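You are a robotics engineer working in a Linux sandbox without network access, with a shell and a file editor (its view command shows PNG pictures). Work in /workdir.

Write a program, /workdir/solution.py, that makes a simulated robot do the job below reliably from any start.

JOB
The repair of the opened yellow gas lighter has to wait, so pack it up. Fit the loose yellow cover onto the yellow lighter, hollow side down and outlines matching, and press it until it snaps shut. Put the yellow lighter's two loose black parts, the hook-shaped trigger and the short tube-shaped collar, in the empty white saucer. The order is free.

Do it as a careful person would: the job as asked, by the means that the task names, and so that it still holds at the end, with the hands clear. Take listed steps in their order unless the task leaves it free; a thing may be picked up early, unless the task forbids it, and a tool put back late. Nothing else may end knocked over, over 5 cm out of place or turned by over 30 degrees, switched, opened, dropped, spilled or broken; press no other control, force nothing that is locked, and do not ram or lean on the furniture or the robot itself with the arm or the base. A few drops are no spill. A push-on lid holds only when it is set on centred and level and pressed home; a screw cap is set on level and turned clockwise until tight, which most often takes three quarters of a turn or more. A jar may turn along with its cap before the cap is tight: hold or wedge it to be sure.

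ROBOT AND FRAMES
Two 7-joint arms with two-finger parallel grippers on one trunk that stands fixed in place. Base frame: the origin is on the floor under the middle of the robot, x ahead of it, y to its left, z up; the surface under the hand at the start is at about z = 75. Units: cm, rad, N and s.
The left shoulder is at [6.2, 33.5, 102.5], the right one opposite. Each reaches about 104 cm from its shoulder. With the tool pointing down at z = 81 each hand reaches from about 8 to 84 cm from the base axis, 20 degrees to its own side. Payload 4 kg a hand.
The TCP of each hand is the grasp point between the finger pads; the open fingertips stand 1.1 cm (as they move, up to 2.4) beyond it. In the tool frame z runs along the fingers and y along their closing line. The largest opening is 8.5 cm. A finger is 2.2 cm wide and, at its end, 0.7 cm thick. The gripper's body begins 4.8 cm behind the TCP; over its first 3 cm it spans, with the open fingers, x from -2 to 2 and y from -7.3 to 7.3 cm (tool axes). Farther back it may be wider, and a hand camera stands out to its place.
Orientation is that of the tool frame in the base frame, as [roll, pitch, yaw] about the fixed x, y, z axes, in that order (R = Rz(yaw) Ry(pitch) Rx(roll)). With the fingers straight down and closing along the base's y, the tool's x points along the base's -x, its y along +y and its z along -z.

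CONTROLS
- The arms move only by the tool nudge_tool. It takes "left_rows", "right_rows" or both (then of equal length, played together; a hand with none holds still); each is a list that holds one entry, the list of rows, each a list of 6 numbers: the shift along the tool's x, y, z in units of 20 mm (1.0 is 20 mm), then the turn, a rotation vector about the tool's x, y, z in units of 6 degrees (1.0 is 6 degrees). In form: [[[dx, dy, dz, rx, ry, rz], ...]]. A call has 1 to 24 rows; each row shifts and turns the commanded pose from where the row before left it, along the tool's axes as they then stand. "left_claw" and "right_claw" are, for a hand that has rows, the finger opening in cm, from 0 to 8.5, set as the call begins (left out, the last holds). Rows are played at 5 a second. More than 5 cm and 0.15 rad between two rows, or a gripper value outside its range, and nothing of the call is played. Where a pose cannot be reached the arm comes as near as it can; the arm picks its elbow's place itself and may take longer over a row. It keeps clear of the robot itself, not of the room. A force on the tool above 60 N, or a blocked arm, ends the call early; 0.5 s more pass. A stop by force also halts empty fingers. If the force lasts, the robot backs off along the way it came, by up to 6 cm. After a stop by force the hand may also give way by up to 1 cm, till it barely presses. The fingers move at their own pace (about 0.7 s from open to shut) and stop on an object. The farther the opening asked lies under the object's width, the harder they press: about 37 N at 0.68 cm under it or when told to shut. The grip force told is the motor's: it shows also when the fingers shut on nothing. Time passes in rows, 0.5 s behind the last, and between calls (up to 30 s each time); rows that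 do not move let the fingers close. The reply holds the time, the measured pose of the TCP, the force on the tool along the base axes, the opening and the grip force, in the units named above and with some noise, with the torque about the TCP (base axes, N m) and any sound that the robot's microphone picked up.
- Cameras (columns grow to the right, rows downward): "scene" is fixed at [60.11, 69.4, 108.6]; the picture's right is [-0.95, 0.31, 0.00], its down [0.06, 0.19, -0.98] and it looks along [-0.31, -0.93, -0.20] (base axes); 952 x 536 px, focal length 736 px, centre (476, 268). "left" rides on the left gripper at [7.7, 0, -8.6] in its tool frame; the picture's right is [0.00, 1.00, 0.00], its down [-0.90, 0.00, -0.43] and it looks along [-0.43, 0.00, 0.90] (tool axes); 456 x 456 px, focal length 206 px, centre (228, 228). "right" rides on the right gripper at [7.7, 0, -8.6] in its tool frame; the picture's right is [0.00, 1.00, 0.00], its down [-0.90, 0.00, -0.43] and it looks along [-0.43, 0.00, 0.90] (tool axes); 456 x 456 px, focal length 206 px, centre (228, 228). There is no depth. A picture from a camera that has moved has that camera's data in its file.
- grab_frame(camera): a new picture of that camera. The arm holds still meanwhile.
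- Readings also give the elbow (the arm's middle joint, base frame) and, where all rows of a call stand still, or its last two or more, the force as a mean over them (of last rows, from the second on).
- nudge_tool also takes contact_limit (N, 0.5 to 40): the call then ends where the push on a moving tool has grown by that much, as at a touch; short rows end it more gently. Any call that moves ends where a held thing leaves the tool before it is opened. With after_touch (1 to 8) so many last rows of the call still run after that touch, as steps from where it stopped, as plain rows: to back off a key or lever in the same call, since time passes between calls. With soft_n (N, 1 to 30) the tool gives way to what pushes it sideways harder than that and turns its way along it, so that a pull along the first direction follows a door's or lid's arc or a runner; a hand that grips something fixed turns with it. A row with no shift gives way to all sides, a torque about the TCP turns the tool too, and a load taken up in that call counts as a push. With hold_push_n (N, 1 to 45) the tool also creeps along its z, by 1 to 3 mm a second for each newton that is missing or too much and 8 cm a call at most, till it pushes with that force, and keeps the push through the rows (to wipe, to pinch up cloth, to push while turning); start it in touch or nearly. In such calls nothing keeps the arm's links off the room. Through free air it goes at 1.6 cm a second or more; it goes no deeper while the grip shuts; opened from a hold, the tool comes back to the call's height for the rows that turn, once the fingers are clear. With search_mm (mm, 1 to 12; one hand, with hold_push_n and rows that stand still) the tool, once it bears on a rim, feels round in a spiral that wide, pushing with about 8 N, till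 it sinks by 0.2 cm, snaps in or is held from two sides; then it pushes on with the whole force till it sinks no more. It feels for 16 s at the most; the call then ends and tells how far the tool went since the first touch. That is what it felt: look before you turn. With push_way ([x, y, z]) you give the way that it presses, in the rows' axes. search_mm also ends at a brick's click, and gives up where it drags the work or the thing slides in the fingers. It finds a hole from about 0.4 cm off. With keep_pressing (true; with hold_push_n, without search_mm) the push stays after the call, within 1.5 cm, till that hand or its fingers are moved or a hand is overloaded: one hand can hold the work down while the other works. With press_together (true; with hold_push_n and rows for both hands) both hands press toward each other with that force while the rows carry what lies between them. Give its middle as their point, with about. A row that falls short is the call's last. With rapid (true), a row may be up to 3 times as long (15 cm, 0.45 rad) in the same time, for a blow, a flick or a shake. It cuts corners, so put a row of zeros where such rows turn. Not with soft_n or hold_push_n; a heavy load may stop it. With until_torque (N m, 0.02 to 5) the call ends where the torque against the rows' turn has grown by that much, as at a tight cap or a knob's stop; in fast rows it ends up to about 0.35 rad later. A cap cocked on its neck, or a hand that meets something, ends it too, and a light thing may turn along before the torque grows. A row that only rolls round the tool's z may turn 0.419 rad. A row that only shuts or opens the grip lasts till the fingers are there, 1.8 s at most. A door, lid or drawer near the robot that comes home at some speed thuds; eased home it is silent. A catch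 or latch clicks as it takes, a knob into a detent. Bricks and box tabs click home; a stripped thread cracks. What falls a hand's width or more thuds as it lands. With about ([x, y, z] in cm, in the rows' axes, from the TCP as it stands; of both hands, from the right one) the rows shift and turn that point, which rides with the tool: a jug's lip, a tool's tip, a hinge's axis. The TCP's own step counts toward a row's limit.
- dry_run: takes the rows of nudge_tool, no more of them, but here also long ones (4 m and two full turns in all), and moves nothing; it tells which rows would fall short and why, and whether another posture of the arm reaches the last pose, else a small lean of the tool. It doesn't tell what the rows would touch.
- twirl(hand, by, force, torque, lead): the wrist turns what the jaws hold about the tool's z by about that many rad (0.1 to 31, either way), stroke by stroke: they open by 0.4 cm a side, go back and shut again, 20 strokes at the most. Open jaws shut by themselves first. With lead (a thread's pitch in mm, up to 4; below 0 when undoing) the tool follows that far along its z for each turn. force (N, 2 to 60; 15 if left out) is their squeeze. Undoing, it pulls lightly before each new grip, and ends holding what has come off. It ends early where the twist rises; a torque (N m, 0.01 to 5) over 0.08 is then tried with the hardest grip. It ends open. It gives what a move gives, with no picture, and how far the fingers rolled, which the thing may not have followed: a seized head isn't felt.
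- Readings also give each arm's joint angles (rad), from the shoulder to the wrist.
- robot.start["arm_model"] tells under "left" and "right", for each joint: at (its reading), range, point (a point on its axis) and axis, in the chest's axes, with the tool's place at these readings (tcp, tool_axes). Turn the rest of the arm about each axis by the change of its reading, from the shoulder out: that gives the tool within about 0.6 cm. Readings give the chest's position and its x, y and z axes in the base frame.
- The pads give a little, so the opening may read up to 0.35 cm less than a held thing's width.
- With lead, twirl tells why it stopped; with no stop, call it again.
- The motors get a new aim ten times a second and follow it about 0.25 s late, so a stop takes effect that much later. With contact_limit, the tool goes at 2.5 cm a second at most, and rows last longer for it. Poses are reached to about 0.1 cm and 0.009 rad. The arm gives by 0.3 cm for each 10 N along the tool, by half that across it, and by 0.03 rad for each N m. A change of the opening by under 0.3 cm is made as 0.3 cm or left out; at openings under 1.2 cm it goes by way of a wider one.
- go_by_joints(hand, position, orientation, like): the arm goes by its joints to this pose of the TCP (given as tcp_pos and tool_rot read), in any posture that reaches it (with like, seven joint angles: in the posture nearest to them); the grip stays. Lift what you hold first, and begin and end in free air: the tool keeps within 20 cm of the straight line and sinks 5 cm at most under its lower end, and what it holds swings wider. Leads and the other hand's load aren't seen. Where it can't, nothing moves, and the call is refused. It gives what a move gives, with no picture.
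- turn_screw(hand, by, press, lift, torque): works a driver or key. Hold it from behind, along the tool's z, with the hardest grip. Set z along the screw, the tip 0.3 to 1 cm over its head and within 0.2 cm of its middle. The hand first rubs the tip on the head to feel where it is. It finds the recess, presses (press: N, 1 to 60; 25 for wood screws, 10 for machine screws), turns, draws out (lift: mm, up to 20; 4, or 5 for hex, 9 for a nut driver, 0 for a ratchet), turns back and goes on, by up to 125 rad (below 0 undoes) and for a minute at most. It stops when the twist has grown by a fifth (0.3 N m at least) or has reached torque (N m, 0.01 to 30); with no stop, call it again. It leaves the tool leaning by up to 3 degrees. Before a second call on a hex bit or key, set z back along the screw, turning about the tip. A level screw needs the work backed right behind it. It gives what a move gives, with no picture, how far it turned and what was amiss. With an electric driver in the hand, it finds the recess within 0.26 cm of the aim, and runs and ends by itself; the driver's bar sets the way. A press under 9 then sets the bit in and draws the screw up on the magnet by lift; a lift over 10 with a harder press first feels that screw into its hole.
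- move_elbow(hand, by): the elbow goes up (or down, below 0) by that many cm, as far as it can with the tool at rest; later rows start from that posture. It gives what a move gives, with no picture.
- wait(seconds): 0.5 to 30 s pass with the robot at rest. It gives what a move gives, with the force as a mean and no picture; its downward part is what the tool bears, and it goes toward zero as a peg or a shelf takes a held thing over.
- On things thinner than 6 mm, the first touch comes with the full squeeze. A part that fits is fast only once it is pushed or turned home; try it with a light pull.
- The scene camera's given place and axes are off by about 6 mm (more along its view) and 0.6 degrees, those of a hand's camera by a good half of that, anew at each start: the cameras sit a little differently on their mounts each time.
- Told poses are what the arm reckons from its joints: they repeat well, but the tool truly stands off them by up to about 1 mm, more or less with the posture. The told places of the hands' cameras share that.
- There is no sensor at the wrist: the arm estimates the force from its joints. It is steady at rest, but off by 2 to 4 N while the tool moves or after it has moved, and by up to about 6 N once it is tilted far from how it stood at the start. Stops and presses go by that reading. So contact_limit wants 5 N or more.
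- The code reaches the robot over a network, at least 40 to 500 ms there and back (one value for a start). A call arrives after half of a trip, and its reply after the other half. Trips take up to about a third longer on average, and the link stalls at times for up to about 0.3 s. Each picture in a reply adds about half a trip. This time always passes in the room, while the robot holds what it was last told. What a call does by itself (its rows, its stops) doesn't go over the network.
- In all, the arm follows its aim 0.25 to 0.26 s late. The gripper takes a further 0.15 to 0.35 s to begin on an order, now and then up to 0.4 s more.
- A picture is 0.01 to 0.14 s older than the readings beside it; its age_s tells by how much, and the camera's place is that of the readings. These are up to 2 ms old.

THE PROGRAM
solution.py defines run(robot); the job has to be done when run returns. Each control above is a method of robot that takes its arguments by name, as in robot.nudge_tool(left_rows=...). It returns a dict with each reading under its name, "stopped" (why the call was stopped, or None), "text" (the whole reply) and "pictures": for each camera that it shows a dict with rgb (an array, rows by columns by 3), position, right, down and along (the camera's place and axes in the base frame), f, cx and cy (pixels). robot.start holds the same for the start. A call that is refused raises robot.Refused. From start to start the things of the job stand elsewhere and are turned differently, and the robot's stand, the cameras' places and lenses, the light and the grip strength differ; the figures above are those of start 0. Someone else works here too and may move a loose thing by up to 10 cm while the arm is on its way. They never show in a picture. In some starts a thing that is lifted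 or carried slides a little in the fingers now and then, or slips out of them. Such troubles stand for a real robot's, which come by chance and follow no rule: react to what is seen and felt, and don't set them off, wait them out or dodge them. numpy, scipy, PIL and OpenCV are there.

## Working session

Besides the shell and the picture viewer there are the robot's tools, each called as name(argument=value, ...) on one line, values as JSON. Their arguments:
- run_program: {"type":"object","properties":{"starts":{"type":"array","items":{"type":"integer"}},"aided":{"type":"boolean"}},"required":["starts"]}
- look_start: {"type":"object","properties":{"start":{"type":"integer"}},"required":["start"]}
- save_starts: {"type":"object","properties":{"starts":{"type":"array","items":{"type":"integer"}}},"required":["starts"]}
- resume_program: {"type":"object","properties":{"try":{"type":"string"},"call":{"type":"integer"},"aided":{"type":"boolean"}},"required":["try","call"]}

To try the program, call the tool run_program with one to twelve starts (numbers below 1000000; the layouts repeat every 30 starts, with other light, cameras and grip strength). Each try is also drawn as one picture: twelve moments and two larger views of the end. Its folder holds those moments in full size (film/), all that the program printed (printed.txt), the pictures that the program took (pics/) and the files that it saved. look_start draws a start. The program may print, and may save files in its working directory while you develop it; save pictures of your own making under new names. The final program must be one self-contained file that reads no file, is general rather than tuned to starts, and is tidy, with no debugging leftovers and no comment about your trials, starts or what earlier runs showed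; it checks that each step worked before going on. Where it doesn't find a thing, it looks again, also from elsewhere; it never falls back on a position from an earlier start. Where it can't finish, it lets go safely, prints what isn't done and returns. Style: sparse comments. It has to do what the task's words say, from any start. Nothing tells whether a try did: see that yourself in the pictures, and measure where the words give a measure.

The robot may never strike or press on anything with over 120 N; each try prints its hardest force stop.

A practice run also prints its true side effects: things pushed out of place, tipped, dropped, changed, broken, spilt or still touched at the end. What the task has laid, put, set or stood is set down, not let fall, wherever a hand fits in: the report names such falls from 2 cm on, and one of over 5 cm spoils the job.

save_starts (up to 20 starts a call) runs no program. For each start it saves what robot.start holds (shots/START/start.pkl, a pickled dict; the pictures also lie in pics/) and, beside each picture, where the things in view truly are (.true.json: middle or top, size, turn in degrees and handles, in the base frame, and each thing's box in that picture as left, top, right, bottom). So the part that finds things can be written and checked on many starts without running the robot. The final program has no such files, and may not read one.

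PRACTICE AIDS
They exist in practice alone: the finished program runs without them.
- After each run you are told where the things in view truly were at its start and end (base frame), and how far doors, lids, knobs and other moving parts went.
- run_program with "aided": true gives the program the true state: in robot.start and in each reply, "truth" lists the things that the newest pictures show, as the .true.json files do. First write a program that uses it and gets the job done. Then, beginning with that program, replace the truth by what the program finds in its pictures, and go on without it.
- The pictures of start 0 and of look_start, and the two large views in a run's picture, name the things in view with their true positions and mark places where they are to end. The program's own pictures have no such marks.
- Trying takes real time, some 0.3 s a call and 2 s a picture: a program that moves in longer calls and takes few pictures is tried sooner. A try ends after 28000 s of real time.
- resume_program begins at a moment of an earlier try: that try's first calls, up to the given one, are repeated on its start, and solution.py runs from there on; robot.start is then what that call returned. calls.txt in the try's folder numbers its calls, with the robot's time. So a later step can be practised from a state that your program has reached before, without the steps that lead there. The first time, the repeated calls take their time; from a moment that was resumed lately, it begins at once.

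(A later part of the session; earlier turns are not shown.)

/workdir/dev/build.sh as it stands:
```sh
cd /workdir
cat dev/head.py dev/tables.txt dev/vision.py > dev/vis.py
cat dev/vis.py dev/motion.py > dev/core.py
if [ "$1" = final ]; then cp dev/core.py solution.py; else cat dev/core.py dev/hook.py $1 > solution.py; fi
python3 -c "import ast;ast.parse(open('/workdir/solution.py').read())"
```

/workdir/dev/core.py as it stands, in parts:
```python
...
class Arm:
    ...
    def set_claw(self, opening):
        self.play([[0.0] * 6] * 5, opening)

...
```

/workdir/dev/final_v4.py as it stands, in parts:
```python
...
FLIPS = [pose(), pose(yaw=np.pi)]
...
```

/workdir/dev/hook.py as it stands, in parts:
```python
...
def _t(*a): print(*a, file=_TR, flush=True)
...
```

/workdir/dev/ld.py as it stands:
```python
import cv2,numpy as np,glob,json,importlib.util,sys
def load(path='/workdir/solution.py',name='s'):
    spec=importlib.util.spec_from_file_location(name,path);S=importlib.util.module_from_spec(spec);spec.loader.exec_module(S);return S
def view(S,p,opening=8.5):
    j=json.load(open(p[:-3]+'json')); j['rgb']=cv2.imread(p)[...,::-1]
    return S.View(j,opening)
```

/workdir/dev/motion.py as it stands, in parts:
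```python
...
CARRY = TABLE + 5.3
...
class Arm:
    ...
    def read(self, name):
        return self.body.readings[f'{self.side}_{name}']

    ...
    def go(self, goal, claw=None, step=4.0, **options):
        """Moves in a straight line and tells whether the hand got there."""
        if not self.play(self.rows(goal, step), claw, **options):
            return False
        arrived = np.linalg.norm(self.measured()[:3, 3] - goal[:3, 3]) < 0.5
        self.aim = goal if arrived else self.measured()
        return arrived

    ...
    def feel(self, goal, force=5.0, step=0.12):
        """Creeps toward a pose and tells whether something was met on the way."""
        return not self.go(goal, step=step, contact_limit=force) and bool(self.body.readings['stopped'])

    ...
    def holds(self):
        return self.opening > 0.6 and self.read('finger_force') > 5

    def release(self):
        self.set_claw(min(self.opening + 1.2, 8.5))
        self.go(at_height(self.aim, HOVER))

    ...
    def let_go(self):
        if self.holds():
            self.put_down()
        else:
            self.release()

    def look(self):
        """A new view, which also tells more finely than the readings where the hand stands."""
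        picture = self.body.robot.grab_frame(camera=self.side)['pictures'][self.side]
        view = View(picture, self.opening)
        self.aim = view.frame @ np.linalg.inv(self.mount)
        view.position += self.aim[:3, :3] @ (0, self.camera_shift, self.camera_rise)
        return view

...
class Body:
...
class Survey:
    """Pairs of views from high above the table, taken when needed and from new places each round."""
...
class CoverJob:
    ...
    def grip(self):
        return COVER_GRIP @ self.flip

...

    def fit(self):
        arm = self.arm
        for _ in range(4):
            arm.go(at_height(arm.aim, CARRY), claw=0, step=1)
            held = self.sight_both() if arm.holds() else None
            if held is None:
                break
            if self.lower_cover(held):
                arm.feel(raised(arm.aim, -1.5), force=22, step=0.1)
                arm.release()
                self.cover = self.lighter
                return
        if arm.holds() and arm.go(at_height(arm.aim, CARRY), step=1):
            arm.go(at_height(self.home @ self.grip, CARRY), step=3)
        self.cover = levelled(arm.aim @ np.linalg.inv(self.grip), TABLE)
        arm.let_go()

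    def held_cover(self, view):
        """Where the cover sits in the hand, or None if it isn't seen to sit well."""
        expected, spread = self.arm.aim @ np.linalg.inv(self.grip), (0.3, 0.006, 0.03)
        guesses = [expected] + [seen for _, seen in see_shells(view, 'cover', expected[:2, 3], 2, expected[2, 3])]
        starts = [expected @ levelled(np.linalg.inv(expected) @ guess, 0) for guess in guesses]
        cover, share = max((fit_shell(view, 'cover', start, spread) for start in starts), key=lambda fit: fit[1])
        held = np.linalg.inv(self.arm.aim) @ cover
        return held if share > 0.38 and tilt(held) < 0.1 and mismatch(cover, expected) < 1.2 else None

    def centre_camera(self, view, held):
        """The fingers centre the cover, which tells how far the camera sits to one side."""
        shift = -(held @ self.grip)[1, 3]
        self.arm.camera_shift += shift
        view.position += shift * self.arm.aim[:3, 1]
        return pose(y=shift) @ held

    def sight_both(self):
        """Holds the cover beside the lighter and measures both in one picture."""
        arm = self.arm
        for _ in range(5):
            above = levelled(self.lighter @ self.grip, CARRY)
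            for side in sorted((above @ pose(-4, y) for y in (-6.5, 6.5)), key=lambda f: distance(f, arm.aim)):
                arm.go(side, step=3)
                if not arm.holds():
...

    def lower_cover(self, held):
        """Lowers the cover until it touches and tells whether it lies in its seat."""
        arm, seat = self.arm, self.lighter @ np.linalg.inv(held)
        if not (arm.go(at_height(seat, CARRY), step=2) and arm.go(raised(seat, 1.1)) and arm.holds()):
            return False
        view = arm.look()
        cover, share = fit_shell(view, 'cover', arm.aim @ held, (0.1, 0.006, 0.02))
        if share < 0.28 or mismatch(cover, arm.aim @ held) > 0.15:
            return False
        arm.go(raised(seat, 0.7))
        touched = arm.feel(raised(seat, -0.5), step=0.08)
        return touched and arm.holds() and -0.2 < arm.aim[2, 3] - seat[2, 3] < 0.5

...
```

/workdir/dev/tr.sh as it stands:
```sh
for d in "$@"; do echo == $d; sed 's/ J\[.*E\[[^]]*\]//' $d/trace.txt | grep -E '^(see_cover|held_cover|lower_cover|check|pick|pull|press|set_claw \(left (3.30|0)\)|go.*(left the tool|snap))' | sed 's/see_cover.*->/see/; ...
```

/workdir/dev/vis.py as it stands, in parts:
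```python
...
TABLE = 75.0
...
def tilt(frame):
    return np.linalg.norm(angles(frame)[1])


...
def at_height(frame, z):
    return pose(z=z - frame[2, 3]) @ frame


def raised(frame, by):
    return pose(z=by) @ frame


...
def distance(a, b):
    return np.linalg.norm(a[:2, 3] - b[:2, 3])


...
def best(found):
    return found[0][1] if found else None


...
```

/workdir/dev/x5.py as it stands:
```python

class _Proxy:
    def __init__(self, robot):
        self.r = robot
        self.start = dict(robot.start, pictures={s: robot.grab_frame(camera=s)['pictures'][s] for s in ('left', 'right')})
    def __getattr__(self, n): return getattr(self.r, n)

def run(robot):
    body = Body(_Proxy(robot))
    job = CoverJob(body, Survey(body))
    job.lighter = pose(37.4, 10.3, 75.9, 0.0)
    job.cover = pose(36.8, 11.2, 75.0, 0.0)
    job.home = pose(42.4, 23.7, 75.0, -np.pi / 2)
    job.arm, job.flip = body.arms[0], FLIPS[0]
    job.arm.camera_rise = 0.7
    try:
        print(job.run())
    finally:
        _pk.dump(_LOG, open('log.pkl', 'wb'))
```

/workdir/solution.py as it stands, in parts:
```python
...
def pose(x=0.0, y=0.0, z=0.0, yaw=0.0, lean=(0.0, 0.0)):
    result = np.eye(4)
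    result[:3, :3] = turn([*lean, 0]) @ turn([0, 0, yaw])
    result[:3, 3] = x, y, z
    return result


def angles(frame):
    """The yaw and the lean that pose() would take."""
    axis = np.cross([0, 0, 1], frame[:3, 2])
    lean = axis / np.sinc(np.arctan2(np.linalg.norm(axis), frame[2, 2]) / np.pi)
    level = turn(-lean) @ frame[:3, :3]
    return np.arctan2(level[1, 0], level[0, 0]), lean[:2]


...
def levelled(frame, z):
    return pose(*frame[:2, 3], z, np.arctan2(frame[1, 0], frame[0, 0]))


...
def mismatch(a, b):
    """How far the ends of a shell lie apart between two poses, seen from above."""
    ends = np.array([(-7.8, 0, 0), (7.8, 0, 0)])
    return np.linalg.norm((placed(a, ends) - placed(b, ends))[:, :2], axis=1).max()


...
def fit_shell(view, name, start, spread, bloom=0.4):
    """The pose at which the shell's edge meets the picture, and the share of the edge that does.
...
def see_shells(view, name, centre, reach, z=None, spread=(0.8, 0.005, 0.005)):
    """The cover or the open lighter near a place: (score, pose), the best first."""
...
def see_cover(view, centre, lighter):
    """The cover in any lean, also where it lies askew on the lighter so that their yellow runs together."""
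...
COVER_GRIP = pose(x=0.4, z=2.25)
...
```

View /workdir/dev/v.png

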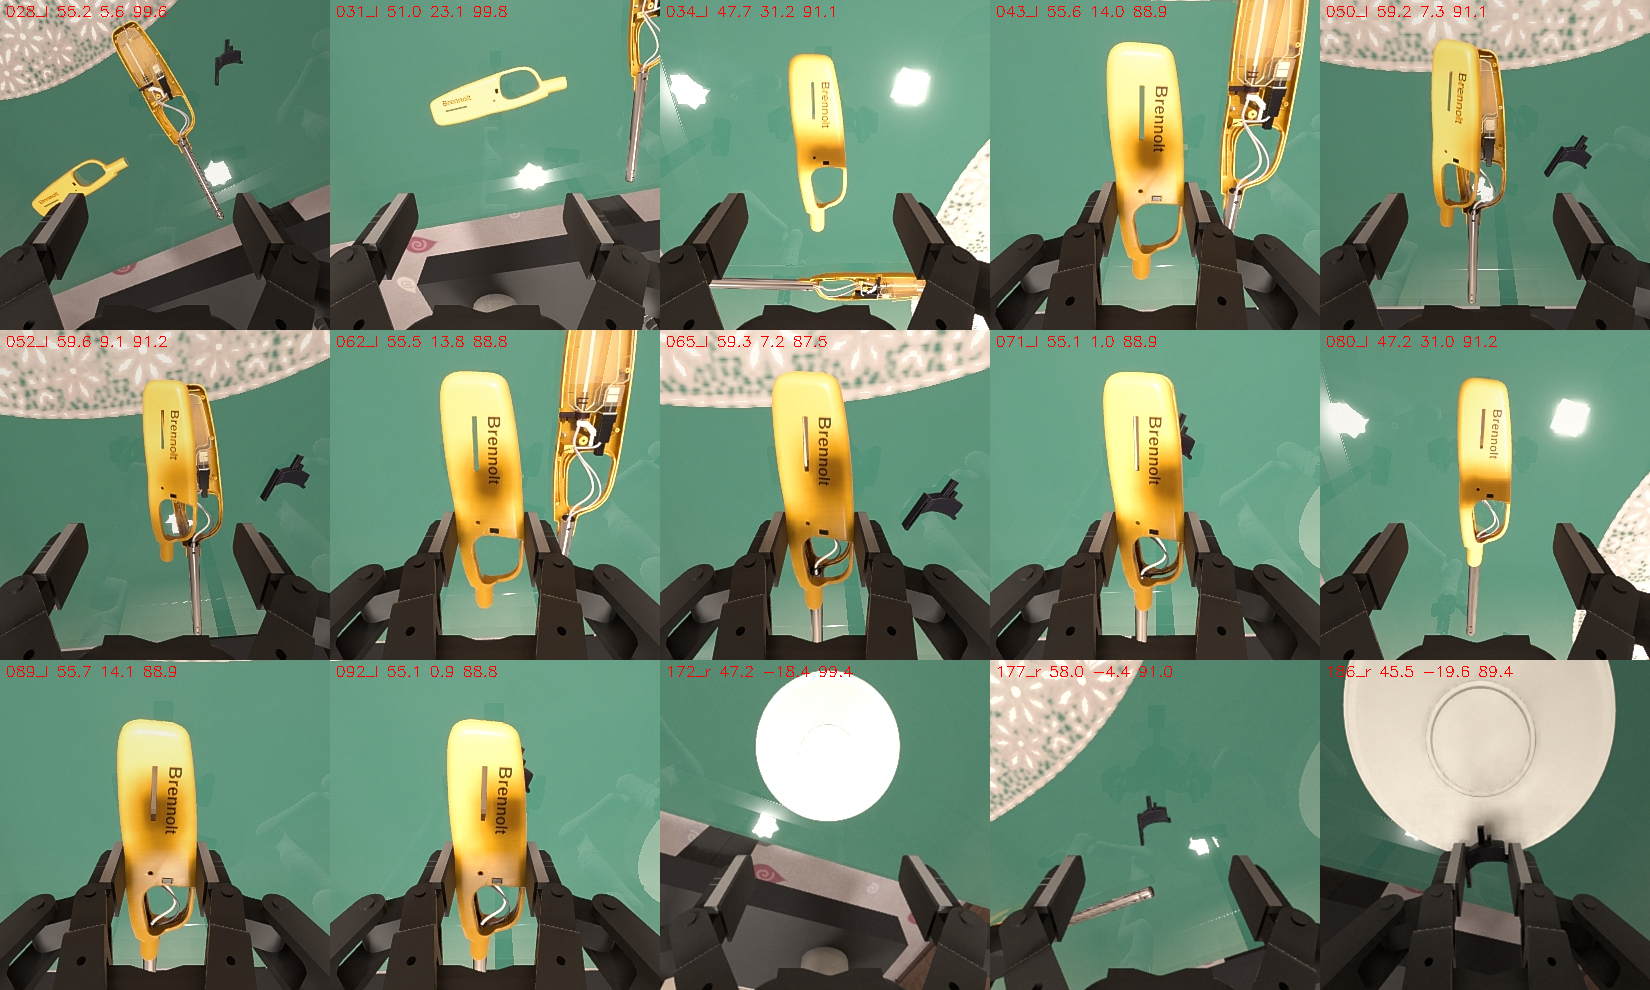

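```bash
cd /workdir && cat > dev/peek.py <<'EOF'
def run(robot):
    s = robot.start
    print({k: s.get(k) for k in ('left_tcp_pos', 'left_tool_rot', 'left_opening', 'left_finger_force', 'left_contact_force', 'stopped', 'heard')})
    robot.grab_frame(camera='left')
    r = robot.grab_frame(camera='scene')
    print([(t['name'], t['centre'], t['yaw'], t['tilt']) for t in r.get('truth', []) if t['name'] in ('lighter cover', 'gas lighter')])
EOF
cp dev/peek.py solution.py; python3 - <<'EOF'
import sys,json,numpy as np
sys.path.insert(0,'/workdir/dev')
from ld import *
S=load('/workdir/dev/final_v4.py')
np.set_printoptions(precision=2,suppress=True)
def f(v): 
    y,l=S.angles(v); return '<%.2f %.2f %.2f y%.1f l%.1f,%.1f>'%(*v[:3,3],np.degrees(y),*np.degrees(l))
d='/workdir/runs/050_start442/pics/'
v=view(S,d+'034_left.png'); print('034',[(round(s,2),f(p)) for s,p in S.see_shells(v,'cover',np.array([47.5,23.7]),12,spread=(0.8,0.1,0.1))])
for n in ('043','062','065','071'):
    v=view(S,d+n+'_left.png',4.2)
    print(n,v.position,'cover',[(round(s,2),f(p)) for s,p in S.see_shells(v,'cover',v.position[:2]-[7.7,0],4,v.position[2]-8.6-2.25,spread=(0.3,0.05,0.03))],'lighter',[(round(s,2),f(p)) for s,p in S.see_shells(v,'lighter',np.array([52,7.6]),12,spread=(0.07,0.005,0.005))])
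v=view(S,d+'052_left.png'); print('052',f(S.see_cover(v,np.array([52,9.]),S.pose(52,7.5,75.9,np.pi))))
EOF
```

```text
034 [(np.float64(1.91), '<47.27 23.68 75.18 y-90.0 l-1.6,0.3>')]
043 [55.57 13.98 88.88] cover [(np.float64(1.36), '<48.43 14.57 78.28 y175.8 l-0.2,-0.2>')] lighter [(np.float64(1.37), '<51.94 7.59 76.01 y177.8 l-0.3,-0.1>')]
062 [55.53 13.76 88.85] cover [(np.float64(1.37), '<48.37 14.28 78.48 y177.6 l-7.9,-0.8>')] lighter [(np.float64(1.4), '<52.04 7.82 76.00 y178.0 l-0.2,-0.1>')]
065 [59.31  7.25 87.45] cover [(np.float64(1.12), '<52.02 7.88 77.28 y177.3 l-9.1,0.5>')] lighter []
071 [55.07  1.   88.9 ] cover [(np.float64(1.08), '<47.89 1.54 78.69 y176.9 l-7.5,-0.5>')] lighter []
052 <52.40 9.54 76.19 y171.5 l-24.2,1.2>
```

resume_program(try="050_start442", call=53, aided=true)

```text
start 442: the program ran to its end; ended at 100 s after 2 calls; force stops 0; side effects: lighter is still touched; lighter cover is still touched; picture: runs/051_start442/film.png
truly, at the start (base frame, cm): gas lighter middle [46.3, 7.6, 75.7], turned 178.0 degrees; lighter trigger middle [51.4, -0.2, 75.4], turned 53.0 degrees; parts saucer middle [44.0, -19.6, 76.0], turned -73.0 degrees; lighter collar middle [79.0, -1.6, 75.9], turned -174.0 degrees; lighter cover middle [47.5, 23.7, 75.5], turned -90.0 degrees; ignition wire middle [48.9, 7.2, 76.1]; gas hose middle [49.6, 7.5, 75.7]; yellow lighter gas lever middle [52.8, 7.7, 76.1], slid to -0.0 (shut 0.0, open 0.4); yellow lighter igniter button middle [51.6, 6.7, 75.9], slid to -0.0 (shut 0.0, open 0.4); yellow lighter flame lever middle [53.8, 9.0, 75.9], turned to 0.0 degrees (shut -14.0, open 14.0); small screwdriver middle [72.5, -0.7, 75.8], turned 51.0 degrees; nozzle insulator middle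 [68.7, 4.5, 75.4], turned -62.0 degrees
truly, at the end (base frame, cm): gas lighter middle [46.3, 7.9, 76.0], turned 176.0 degrees; lighter trigger middle [51.4, -0.2, 75.4], turned 53.0 degrees; parts saucer middle [44.0, -19.6, 76.0], turned -73.0 degrees; lighter collar middle [79.0, -1.6, 75.9], turned -174.0 degrees; lighter cover middle [51.9, 7.6, 76.9], turned 178.0 degrees; gas hose middle [49.7, 7.7, 75.9]; ignition wire middle [48.9, 7.5, 76.4]; nozzle insulator middle [68.7, 4.5, 75.4], turned -62.0 degrees; small screwdriver middle [72.5, -0.7, 75.8], turned 51.0 degrees; lace mat middle [75.0, 10.0, 75.0], its own corners [[62.6, 27.3, 75.0], [62.6, -7.4, 75.0], [87.4, -7.4, 75.0], [87.4, 27.3, 75.0]], 100% lying open; tape roll middle [72.2, 34.5, 76.3], turned -70.0 degrees; spare slide catch middle [86.0, 12.4, 75.3], turned 16.0 degrees; candle snuffer middle [63.6, -51.7, 76.6], turned -78.0 degrees
truly, parts that move: yellow lighter gas lever slides from 0 (shut) to 4 (open) mm: -0 at the start, -0 to -0 on the way, -0 at the end; yellow lighter igniter button slides from 0 (shut) to 4 (open) mm: -0 at the start, -0 to -0 on the way, -0 at the end; yellow lighter flame lever turns from -14 (shut) to 14 (open) degrees: 0 at the start, 0 to 0 on the way, 0 at the end; tweezer arm turns from 0 (shut) to 4 (open) degrees: -0 at the start, -0 to -0 on the way, -0 at the end
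{'left_tcp_pos': [51.51, 7.5, 78.48], 'left_tool_rot': [-3.135, 0.02, -0.028], 'left_opening': 4.22, 'left_finger_force': 35.9, 'left_contact_force': [0.9, -1.0, 2.4], 'stopped': "stopped in row 6 (left hand): the force on the tool changed by as much as was asked; the commanded pose now lies on the row's line, as far along as the tool got", 'heard': None}
[('gas lighter', [46.3, 7.9, 76.0], 176.0, 10), ('lighter cover', [51.9, 7.6, 76.9], 178.0, 11)]
```

resume_program(try="050_start442", call=54, aided=true)

```text
start 442: the program ran to its end; ended at 101 s after 2 calls; force stops 0; side effects: lighter was pushed out of place; lighter is still touched; lighter cover is still touched; picture: runs/052_start442/film.png
truly, at the start (base frame, cm): gas lighter middle [46.3, 7.6, 75.7], turned 178.0 degrees; lighter trigger middle [51.4, -0.2, 75.4], turned 53.0 degrees; parts saucer middle [44.0, -19.6, 76.0], turned -73.0 degrees; lighter collar middle [79.0, -1.6, 75.9], turned -174.0 degrees; lighter cover middle [47.5, 23.7, 75.5], turned -90.0 degrees; ignition wire middle [48.9, 7.2, 76.1]; gas hose middle [49.6, 7.5, 75.7]; yellow lighter gas lever middle [52.8, 7.7, 76.1], slid to -0.0 (shut 0.0, open 0.4); yellow lighter igniter button middle [51.6, 6.7, 75.9], slid to -0.0 (shut 0.0, open 0.4); yellow lighter flame lever middle [53.8, 9.0, 75.9], turned to 0.0 degrees (shut -14.0, open 14.0); small screwdriver middle [72.5, -0.7, 75.8], turned 51.0 degrees; nozzle insulator middle [68.7, 4.5, 75.4], turned -62.0 degrees
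truly, at the end (base frame, cm): gas lighter middle [46.4, 7.9, 77.7], turned 176.0 degrees; lighter trigger middle [51.4, -0.2, 75.4], turned 53.0 degrees; parts saucer middle [44.0, -19.6, 76.0], turned -73.0 degrees; lighter collar middle [79.0, -1.6, 75.9], turned -174.0 degrees; lighter cover middle [52.0, 7.6, 78.7], turned 178.0 degrees; gas hose middle [49.7, 7.7, 77.7]; ignition wire middle [49.0, 7.5, 78.1]; nozzle insulator middle [68.7, 4.5, 75.4], turned -62.0 degrees; small screwdriver middle [72.5, -0.7, 75.8], turned 51.0 degrees; lace mat middle [75.0, 10.0, 75.0], its own corners [[62.6, 27.3, 75.0], [62.6, -7.4, 75.0], [87.4, -7.4, 75.0], [87.4, 27.3, 75.0]], 100% lying open; tape roll middle [72.2, 34.5, 76.3], turned -70.0 degrees; spare slide catch middle [86.0, 12.4, 75.3], turned 16.0 degrees; candle snuffer middle [63.6, -51.7, 76.6], turned -78.0 degrees
truly, parts that move: yellow lighter gas lever slides from 0 (shut) to 4 (open) mm: -0 at the start, -0 to -0 on the way, -0 at the end; yellow lighter igniter button slides from 0 (shut) to 4 (open) mm: -0 at the start, -0 to -0 on the way, -0 at the end; yellow lighter flame lever turns from -14 (shut) to 14 (open) degrees: 0 at the start, 0 to 0 on the way, 0 at the end
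{'left_tcp_pos': [51.56, 7.51, 80.3], 'left_tool_rot': [-3.135, 0.02, -0.028], 'left_opening': 4.22, 'left_finger_force': 35.9, 'left_contact_force': [0.9, -0.7, -1.2], 'stopped': None, 'heard': None}
[('gas lighter', [46.4, 7.9, 77.7], 176.0, 10), ('lighter cover', [52.0, 7.6, 78.7], 178.0, 11)]
```

```bash
cd /workdir && cp dev/final_v3.py solution.py && cat > dev/r12.py <<'EOF'
import sys,json,glob,numpy as np
from multiprocessing import Pool
sys.path.insert(0,'/workdir/dev')
from ld import *
S=load('/workdir/dev/final_v4.py')
MOUNT=None
def one(p):
    v=view(S,p,4.2)
    j0=view(S,p.rsplit('/',1)[0]+'/000_'+p.split('_')[-1]) if False else None
    z=v.axes[:,2]; r=v.axes[:,0]
    # hand frame from the camera's nominal mount
    y=-r; fw=-v.axes[:,1]*0.90-z*0.43; fw/=np.linalg.norm(fw); up=np.cross(fw,y)
    hand=np.eye(4); hand[:3,:3]=np.c_[fw,y,up]; hand[:3,3]=v.position-7.7*fw-8.6*up
    out=[]
    for flip in S.FLIPS:
        e=hand@np.linalg.inv(S.COVER_GRIP@flip)
        g=[e]+[s for _,s in S.see_shells(v,'cover',e[:2,3],2,e[2,3])]
        st=[e@S.levelled(np.linalg.inv(e)@x,0) for x in g]
        c,sh=max((S.fit_shell(v,'cover',s,(0.3,0.006,0.03)) for s in st),key=lambda f:f[1])
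        out.append((sh,c,e))
    sh,c,e=max(out,key=lambda o:o[0])
    if sh<0.25 or S.mismatch(c,e)>1.5: return None
    c2,sh2=S.fit_shell(v,'cover',c,(0.3,0.1,0.03))
    return p.split('/')[-3][:3]+':'+p.split('/')[-3].split('start')[1]+':'+p.split('/')[-1][:3],sh,sh2,np.degrees(S.angles(np.linalg.inv(hand)@c2)[1][0]),(np.linalg.inv(hand)@c)[2,3]
if __name__=='__main__':
    ps=[p for p in sorted(glob.glob('/workdir/runs/0[2-5]*/pics/*.png')) if 'scene' not in p and abs(json.load(open(p[:-3]+'json'))['position'][2]-88.9)<0.2]
    R=[r for r in Pool(6).map(one,ps) if r]
    roll=np.array([r[3] for r in R]); print(len(ps),len(R),np.percentile(abs(roll),[50,75,90,95]).round(1))
    for r in sorted(R,key=lambda r:-abs(r[3]))[:22]: print(r[0],'%.2f %.2f roll %.1f z %.2f'%r[1:])
EOF
python3 dev/r12.py
```

```text
159 150 [1.3 1.8 2.5 2.9]
045:431:094 0.42 0.63 roll -16.6 z -3.52
050:442:071 0.36 0.42 roll -9.0 z -1.65
052:442:072 0.37 0.45 roll -8.4 z -1.65
036:431:156 0.62 0.64 roll -5.3 z -2.73
036:431:153 0.57 0.59 roll -4.9 z -2.75
050:442:092 0.26 0.30 roll 4.5 z -1.66
028:120:059 0.47 0.51 roll 4.4 z -1.71
033:325:043 0.52 0.49 roll 2.9 z -1.52
028:120:053 0.48 0.47 roll 2.9 z -1.60
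022:106:042 0.46 0.47 roll 2.8 z -1.47
020:23:043 0.47 0.47 roll 2.7 z -1.47
023:120:043 0.46 0.48 roll 2.6 z -1.56
049:431:146 0.61 0.65 roll -2.5 z -2.77
036:435:072 0.52 0.50 roll 2.5 z -1.72
029:120:062 0.52 0.54 roll 2.5 z -1.79
020:29:041 0.51 0.50 roll 2.5 z -1.63
029:120:056 0.47 0.49 roll 2.5 z -1.56
032:306:043 0.53 0.54 roll 2.5 z -2.11
020:25:043 0.55 0.53 roll 2.4 z -1.91
035:422:043 0.48 0.47 roll 2.4 z -1.35
032:305:059 0.52 0.51 roll 2.4 z -1.88
023:114:043 0.53 0.51 roll 2.3 z -1.83
```

```bash
cd /workdir && sed -i "s/    c2,sh2=S.fit_shell(v,'cover',c,(0.3,0.1,0.03))/    c2,sh2=max((S.fit_shell(v,'cover',c@S.pose(lean=(r,0)),(0.3,0.1,0.03)) for r in (0,0.15,-0.15)),key=lambda f:f[1])/" dev/r12.py && sed -i 's/\[:22\]/[:14]/' dev/r12.py && echo "    print([r for r in R if ':442:' in r[0]])" >> dev/r12.py && python3 dev/r12.py | sed 's/np.float64//g' | cut -c1-900
```

```text
159 150 [1.3 1.9 2.5 3.3]
045:431:094 0.42 0.63 roll -16.6 z -3.52
050:442:071 0.36 0.48 roll -10.4 z -1.65
052:442:072 0.37 0.47 roll -10.0 z -1.65
036:431:156 0.62 0.64 roll -4.9 z -2.73
050:442:092 0.26 0.30 roll 4.5 z -1.66
036:431:153 0.57 0.59 roll -4.4 z -2.75
028:120:059 0.47 0.52 roll 3.7 z -1.71
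028:120:053 0.48 0.48 roll 3.4 z -1.60
029:120:062 0.52 0.54 roll 3.2 z -1.79
033:325:043 0.52 0.49 roll 2.9 z -1.52
022:106:042 0.46 0.47 roll 2.8 z -1.47
024:123:058 0.46 0.46 roll 2.7 z -1.32
021:12:043 0.54 0.54 roll 2.7 z -1.89
049:431:146 0.61 0.65 roll -2.5 z -2.77
[('050:442:071', (0.3612565445026178), (0.4816753926701571), (-10.379872478169167), (-1.6478591539287066)), ('050:442:092', (0.2617801047120419), (0.29842931937172773), (4.45938404941803), (-1.6551827561679033)), ('052:442:072', (0.3717277486910995), (0.4712041884816754), (-9.988696875301198), (-1.6498956411308114))]
```

```bash
cd /workdir && python3 - <<'EOF'
import sys,json,numpy as np
sys.path.insert(0,'/workdir/dev')
from ld import *
S=load('/workdir/dev/final_v4.py')
def f(v): 
    y,l=S.angles(v); return '<%.2f %.2f %.2f y%.1f l%.1f,%.1f>'%(*v[:3,3],np.degrees(y),*np.degrees(l))
d='/workdir/runs/050_start442/pics/'
for n in ('043','062','071','089'):
    v=view(S,d+n+'_left.png',4.2)
    z=v.axes[:,2]; y=-v.axes[:,0]; fw=-v.axes[:,1]*0.90-z*0.43; fw/=np.linalg.norm(fw); up=np.cross(fw,y)
    hand=np.eye(4); hand[:3,:3]=np.c_[fw,y,up]; hand[:3,3]=v.position-7.7*fw-8.6*up
    e=hand@np.linalg.inv(S.COVER_GRIP@S.FLIPS[1]); print(n,f(hand),f(e))
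    for _,s in S.see_shells(v,'cover',e[:2,3],2,e[2,3]):
        c,sh=S.fit_shell(v,'cover',e@S.levelled(np.linalg.inv(e)@s,0),(0.3,0.006,0.03)); print('  level',f(c),round(sh,2),round(S.mismatch(c,e),2))
        c,sh=S.fit_shell(v,'cover',c,(0.3,0.1,0.03)); print('  free',f(c),round(sh,2))
EOF
```

```text
043 <47.88 14.26 80.28 y-2.1 l0.0,-0.0> <48.28 14.25 78.03 y177.9 l0.0,-0.0>
  level <48.43 14.57 78.28 y175.8 l-0.1,-0.2> 0.68 0.63
  free <48.43 14.57 78.28 y175.8 l-0.2,-0.2> 0.68
062 <47.78 13.97 80.29 y-2.2 l-0.5,0.3> <48.17 13.94 78.04 y177.8 l-0.5,0.3>
  level <48.38 14.26 78.51 y177.8 l-0.7,-1.0> 0.52 0.4
  free <48.37 14.28 78.49 y177.6 l-8.7,-1.1> 0.66
071 <47.34 1.28 80.33 y-2.0 l0.0,0.2> <47.73 1.27 78.08 y178.0 l0.0,0.2>
089 <47.93 14.31 80.33 y-1.9 l0.1,0.2> <48.32 14.30 78.08 y178.1 l0.1,0.2>
```

```bash
cd /workdir && cp dev/motion.py dev/motion_v4.py && python3 - <<'EOF'
p='dev/motion.py'; s=open(p).read()
a=s.index("    def fit(self):"); b=s.index("    def lower_cover(self, held):")
new='''    def fit(self):
        arm, touched = self.arm, self.cover[2, 3] != TABLE
        for _ in range(4):
            arm.go(at_height(arm.aim, CARRY), claw=0, step=1)
            last_seen = self.lighter
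            held = self.sight_both() if arm.holds() else None
            if self.lighter is None and touched:
                # The lighter has stuck to the cover, so both go back to its place.
                self.lighter = last_seen
                self.set_down(last_seen)
                return
            # A cover that was taken leaning sits askew in the fingers and needs a new grip.
            if held is None or self.steep:
                break
            if self.lower_cover(held):
                arm.feel(raised(arm.aim, -1.5), force=22, step=0.1)
                arm.release()
                self.cover = self.lighter
                return
            touched = True
        self.set_down(self.home)

    def set_down(self, place):
        arm = self.arm
        if arm.holds() and arm.go(at_height(arm.aim, CARRY), step=1):
            arm.go(at_height(place @ self.grip, CARRY), step=3)
        self.cover = levelled(arm.aim @ np.linalg.inv(self.grip), TABLE)
        arm.let_go()

    def held_cover(self, view):
        """Where the cover sits in the hand, or None if it isn't seen to sit well."""
        to_hand = np.linalg.inv(self.arm.aim)
        expected, spread = np.linalg.inv(self.grip @ to_hand), (0.3, 0.006, 0.03)
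        guesses = [expected] + [seen for _, seen in see_shells(view, 'cover', expected[:2, 3], 2, expected[2, 3])]
        starts = [expected @ levelled(np.linalg.inv(expected) @ guess, 0) for guess in guesses]
        cover, share = max((fit_shell(view, 'cover', start, spread) for start in starts), key=lambda fit: fit[1])
        free_to_roll = fit_shell(view, 'cover', cover, (0.3, 0.1, 0.03))[0]
        if share < 0.38 or tilt(to_hand @ free_to_roll) > 0.1 or mismatch(cover, expected) > 1.2:
            return None
        return self.centre_camera(view, to_hand @ cover)

    def centre_camera(self, view, held):
        """The fingers centre the cover, which tells how far the camera sits to one side."""
        shift = -(held @ self.grip)[1, 3]
        self.arm.camera_shift += shift
        view.position += shift * self.arm.aim[:3, 1]
        return pose(y=shift) @ held

    def sight_both(self):
        """Holds the cover beside the lighter and measures both in one picture."""
        arm = self.arm
        for _ in range(5):
            above = levelled(self.lighter @ self.grip, CARRY)
            for side in sorted((above @ pose(-4, y) for y in (-6.5, 6.5)), key=lambda f: distance(f, arm.aim)):
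                arm.go(side, step=3)
                if not arm.holds():
                    return None
                view = arm.look()
                if not arm.holds():
                    return None
                held = self.held_cover(view)
                seen = best(see_shells(view, 'lighter', self.lighter[:2, 3], 12, spread=(0.07, 0.005, 0.005)))
                if seen is not None:
                    break
            else:
                self.lighter = None
                return None
            moved, self.lighter = mismatch(seen, self.lighter), seen
            if held is None or moved < 1.0:
                return held
        return None

'''
s=s[:a]+new+s[b:]
open(p,'w').write(s)
EOF
grep -n "def look" -A8 dev/motion.py | head -12
```

```text
162:    def look(self):
163-        """A new view, which also tells more finely than the readings where the hand stands."""
164-        picture = self.body.robot.grab_frame(camera=self.side)['pictures'][self.side]
165-        view = View(picture, self.opening)
166-        self.aim = view.frame @ np.linalg.inv(self.mount)
167-        view.position += self.aim[:3, :3] @ (0, self.camera_shift, self.camera_rise)
168-        return view
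169-
170:    def look_down_on(self, frame, height):
171-        """Looks with the empty hand from a height, with the place in the open part of the picture."""
172-        above = pose(*frame[:2, 3], TABLE + height, self.bearing(frame))
173-        self.travel(self.eased(above @ pose(x=-4)), claw=8.5)
```

```bash
cd /workdir && python3 - <<'EOF'
p='dev/motion.py'; s=open(p).read()
a="""                view = arm.look()
                if not arm.holds():
                    return None
                held = self.held_cover(view)
"""
assert s.count(a)==1
s=s.replace(a,"""                view = arm.look()
                held = self.held_cover(view)
""")
open(p,'w').write(s)
x=open('dev/x5.py').read()
x=x[:x.index('def run(robot):')]+'''def run(robot):
    body = Body(_Proxy(robot))
    job = CoverJob(body, Survey(body))
    job.lighter = pose(51.95, 7.4, 75.9, np.radians(178))
    job.cover = pose(52.3, 9.2, 75.0, np.radians(172))
    job.home = pose(47.3, 23.7, 75.0, -np.pi / 2)
    job.arm, job.flip = body.arms[0], FLIPS[1]
    job.arm.camera_rise, job.arm.camera_shift = -0.2, -0.3
    try:
        if job.arm.holds():
            job.cover = job.lighter
            job.fit()
        print(job.run())
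    finally:
        _pk.dump(_LOG, open('log.pkl', 'wb'))
'''
open('dev/x9.py','w').write(x)
EOF
sh dev/build.sh dev/x9.py
```

```text
(no output)
```

resume_program(try="050_start442", call=40, aided=true)

```text
start 442: the program ran to its end; ended at 143 s after 42 calls; force stops 0; side effects: none; picture: runs/053_start442/film.png
truly, at the start (base frame, cm): gas lighter middle [46.3, 7.6, 75.7], turned 178.0 degrees; lighter trigger middle [51.4, -0.2, 75.4], turned 53.0 degrees; parts saucer middle [44.0, -19.6, 76.0], turned -73.0 degrees; lighter collar middle [79.0, -1.6, 75.9], turned -174.0 degrees; lighter cover middle [47.5, 23.7, 75.5], turned -90.0 degrees; ignition wire middle [48.9, 7.2, 76.1]; gas hose middle [49.6, 7.5, 75.7]; yellow lighter gas lever middle [52.8, 7.7, 76.1], slid to -0.0 (shut 0.0, open 0.4); yellow lighter igniter button middle [51.6, 6.7, 75.9], slid to -0.0 (shut 0.0, open 0.4); yellow lighter flame lever middle [53.8, 9.0, 75.9], turned to 0.0 degrees (shut -14.0, open 14.0); small screwdriver middle [72.5, -0.7, 75.8], turned 51.0 degrees; nozzle insulator middle [68.7, 4.5, 75.4], turned -62.0 degrees
truly, at the end (base frame, cm): gas lighter middle [46.3, 7.8, 75.7], turned 178.0 degrees; lighter trigger middle [51.4, -0.2, 75.4], turned 53.0 degrees; parts saucer middle [44.0, -19.6, 76.0], turned -73.0 degrees; lighter collar middle [79.0, -1.6, 75.9], turned -174.0 degrees; ignition wire middle [48.9, 7.3, 76.1]; gas hose middle [49.7, 7.6, 75.7]; lighter cover middle [51.9, 7.5, 76.4], turned 178.0 degrees; nozzle insulator middle [68.7, 4.5, 75.4], turned -62.0 degrees; small screwdriver middle [72.5, -0.7, 75.8], turned 51.0 degrees; lace mat middle [75.0, 10.0, 75.0], its own corners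 [[62.6, 27.3, 75.0], [62.6, -7.4, 75.0], [87.4, -7.4, 75.0], [87.4, 27.3, 75.0]], 100% lying open; tape roll middle [72.2, 34.5, 76.3], turned -70.0 degrees; spare slide catch middle [86.0, 12.4, 75.3], turned 16.0 degrees; candle snuffer middle [63.6, -51.7, 76.6], turned -78.0 degrees
truly, parts that move: yellow lighter gas lever slides from 0 (shut) to 4 (open) mm: -0 at the start, -0 to -0 on the way, -0 at the end; yellow lighter igniter button slides from 0 (shut) to 4 (open) mm: -0 at the start, -0 to -0 on the way, -0 at the end; yellow lighter flame lever turns from -14 (shut) to 14 (open) degrees: 0 at the start, 0 to 0 on the way, 0 at the end; tweezer arm turns from 0 (shut) to 4 (open) degrees: -0 at the start, -0 to -0 on the way, -0 at the end
True
```

resume_program(try="050_start442", call=53, aided=true)

```text
start 442: the program ran to its end; ended at 128 s after 20 calls; force stops 0; side effects: none; picture: runs/054_start442/film.png
truly, at the start (base frame, cm): gas lighter middle [46.3, 7.6, 75.7], turned 178.0 degrees; lighter trigger middle [51.4, -0.2, 75.4], turned 53.0 degrees; parts saucer middle [44.0, -19.6, 76.0], turned -73.0 degrees; lighter collar middle [79.0, -1.6, 75.9], turned -174.0 degrees; lighter cover middle [47.5, 23.7, 75.5], turned -90.0 degrees; ignition wire middle [48.9, 7.2, 76.1]; gas hose middle [49.6, 7.5, 75.7]; yellow lighter gas lever middle [52.8, 7.7, 76.1], slid to -0.0 (shut 0.0, open 0.4); yellow lighter igniter button middle [51.6, 6.7, 75.9], slid to -0.0 (shut 0.0, open 0.4); yellow lighter flame lever middle [53.8, 9.0, 75.9], turned to 0.0 degrees (shut -14.0, open 14.0); small screwdriver middle [72.5, -0.7, 75.8], turned 51.0 degrees; nozzle insulator middle [68.7, 4.5, 75.4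], turned -62.0 degrees
truly, at the end (base frame, cm): gas lighter middle [46.5, 7.7, 75.7], turned 176.0 degrees; lighter trigger middle [51.4, -0.2, 75.4], turned 53.0 degrees; parts saucer middle [44.0, -19.6, 76.0], turned -73.0 degrees; lighter collar middle [79.0, -1.6, 75.9], turned -174.0 degrees; ignition wire middle [49.1, 7.2, 76.1]; gas hose middle [49.9, 7.5, 75.7]; lighter cover middle [52.2, 7.3, 76.4], turned 176.0 degrees; nozzle insulator middle [68.7, 4.5, 75.4], turned -62.0 degrees; small screwdriver middle [72.5, -0.7, 75.8], turned 51.0 degrees; lace mat middle [75.0, 10.0, 75.0], its own corners [[62.6, 27.3, 75.0], [62.6, -7.4, 75.0], [87.4, -7.4, 75.0], [87.4, 27.3, 75.0]], 100% lying open; tape roll middle [72.2, 34.5, 76.3], turned -70.0 degrees; spare slide catch middle [86.0, 12.4, 75.3], turned 16.0 degrees; candle snuffer middle [63.6, -51.7, 76.6], turned -78.0 degrees
truly, parts that move: yellow lighter gas lever slides from 0 (shut) to 4 (open) mm: -0 at the start, -0 to -0 on the way, -0 at the end; yellow lighter igniter button slides from 0 (shut) to 4 (open) mm: -0 at the start, -0 to -0 on the way, -0 at the end; yellow lighter flame lever turns from -14 (shut) to 14 (open) degrees: 0 at the start, 0 to 0 on the way, 0 at the end
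True
```

```bash
cd /workdir && N=16 sh dev/tr.sh runs/053_* runs/054_*
```

```text
== runs/053_start442
see <52.36 9.29 75.99 y172.0 l-23.8,1.4> 
set_claw (left 3.30)  -> None t91 z77.92 o4.22 g36 F[-1.2, 0.1, 2.1]   lig[46.3, 7.7, 75.7]/178.0/1 cov[52.4, 9.5, 76.3]/171.0/23
pick ()  -> True 
held_cover ( #1)  -> None 
go (left <47.30 23.30 80.30 y90.0 l0.0,0.0>) {'step': '3'} -> False t97 z80.27 o2.81 g1 F[0.2, -1.6, 1.2] the held thing left the tool; th  
see <46.73 15.27 75.15 y176.8 l0.8,0.2> 
see <46.72 15.23 75.17 y176.9 l0.0,-0.4> 
set_claw (left 3.30)  -> None t115 z77.23 o4.22 g37 F[1.4, -0.4, -0.5]   lig[46.3, 7.8, 75.7]/178.0/0 cov[46.7, 15.4, 75.5]/177.0/0
pick ()  -> True 
held_cover ( #4)  -> <0.50 -0.01 -2.32 y179.7 l-0.1,-0.1> 
lower_cover ( <0.50 -0.01 -2.32 y179.7 l-0.1,-0.1>)  -> False 
held_cover ( #6)  -> <0.48 -0.03 -2.53 y177.2 l-0.1,0.6> 
lower_cover ( <0.48 -0.03 -2.53 y177.2 l-0.1,0.6>)  -> True 
go (left <51.56 7.48 76.99 y0.5 l0.3,-0.4>) {'step': '0.10', 'contact_limit': '22'} -> False t138 z78.30 o4.14 g34 F[-0.3, -1.4, 1.2] the force on the tool changed by sna
check ()  -> True 
== runs/054_start442
held_cover ( #0)  -> None 
held_cover ( #1)  -> None 
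see <52.14 7.31 76.13 y175.9 l-0.4,-0.2> 
go (left <52.97 7.65 77.00 y-4.1 l0.0,0.0>) {'step': '0.15', 'contact_limit': '30'} -> False t125 z79.21 o0.00 g27 F[-0.2, 0.3, 2.9] the force on the tool changed by snap
press_with_fingertips ()  -> None 
check ()  -> True 
```

```bash
cd /workdir && cat > dev/x11.py <<'EOF'

_lower = CoverJob.lower_cover
_N = [0]
def _truth(job):
    r = job.body.robot.grab_frame(camera='scene'); t = {x['name']: x for x in r.get('truth', [])}
    r = job.body.robot.grab_frame(camera=job.arm.side); t.update({x['name']: x for x in r.get('truth', [])})
    return ' '.join('%s%s/%s/%s' % (n[-5:], t[n]['centre'], t[n]['yaw'], t[n]['tilt']) for n in ('gas lighter', 'lighter cover') if n in t)
def _drop(self, held):
    if _N[0] >= 3: return _lower(self, held)
    _N[0] += 1
    seat = at_height(self.lighter @ np.linalg.inv(held), CARRY)
    t = _RNG.uniform(0.03, 0.55); y = _RNG.choice([-6.5, 6.5])
    self.arm.go(seat @ pose(-4 * t, y * t, yaw=_RNG.normal(0, 0.06), lean=_RNG.normal(0, 0.06, 2)), step=2)
    self.arm.set_claw(5.2)
    _t('DROP %.1f' % (y * t), 't%.0f' % self.body.readings['time'], _truth(self))
    return False
CoverJob.lower_cover = _drop
def run(robot):
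    global _RNG
    _RNG = np.random.default_rng(int(robot.start['pictures']['left']['rgb'].sum()) % 100000)
    body = Body(robot); job = CoverJob(body, Survey(body))
    try:
        done = job.run(); print(done); _t('END', done, 't%.0f' % body.readings['time'], _truth(job))
    finally:
        _pk.dump(_LOG, open('log.pkl', 'wb'))
EOF
cat > dev/st.py <<'EOF'
import sys,glob,re
for d in sorted(glob.glob('/workdir/runs/%s_*'%sys.argv[1])):
    print('==',d.split('/')[-1]); ev=''
    for l in open(d+'/trace.txt'):
        if l.startswith(('DROP','END')): print('  ',ev); print(' ',l.strip()); ev=''
        elif l.startswith('pick'): ev+='P' if 'True' in l else 'p'
        elif l.startswith('pull'): ev+='N'
        elif l.startswith('press'): ev+='F'
        elif l.startswith('held_cover') and '-> None' in l: ev+='h'
        elif l.startswith('lower'): ev+='L' if '-> True' in l else 'l'
        elif l.startswith('see_cover') and l.strip().endswith('None'): ev+='?'
        elif 'left the tool' in l: ev+='~'
        elif 'passed its' in l: ev+='!'
EOF
sh dev/build.sh dev/x11.py
```

```text
(no output)
```

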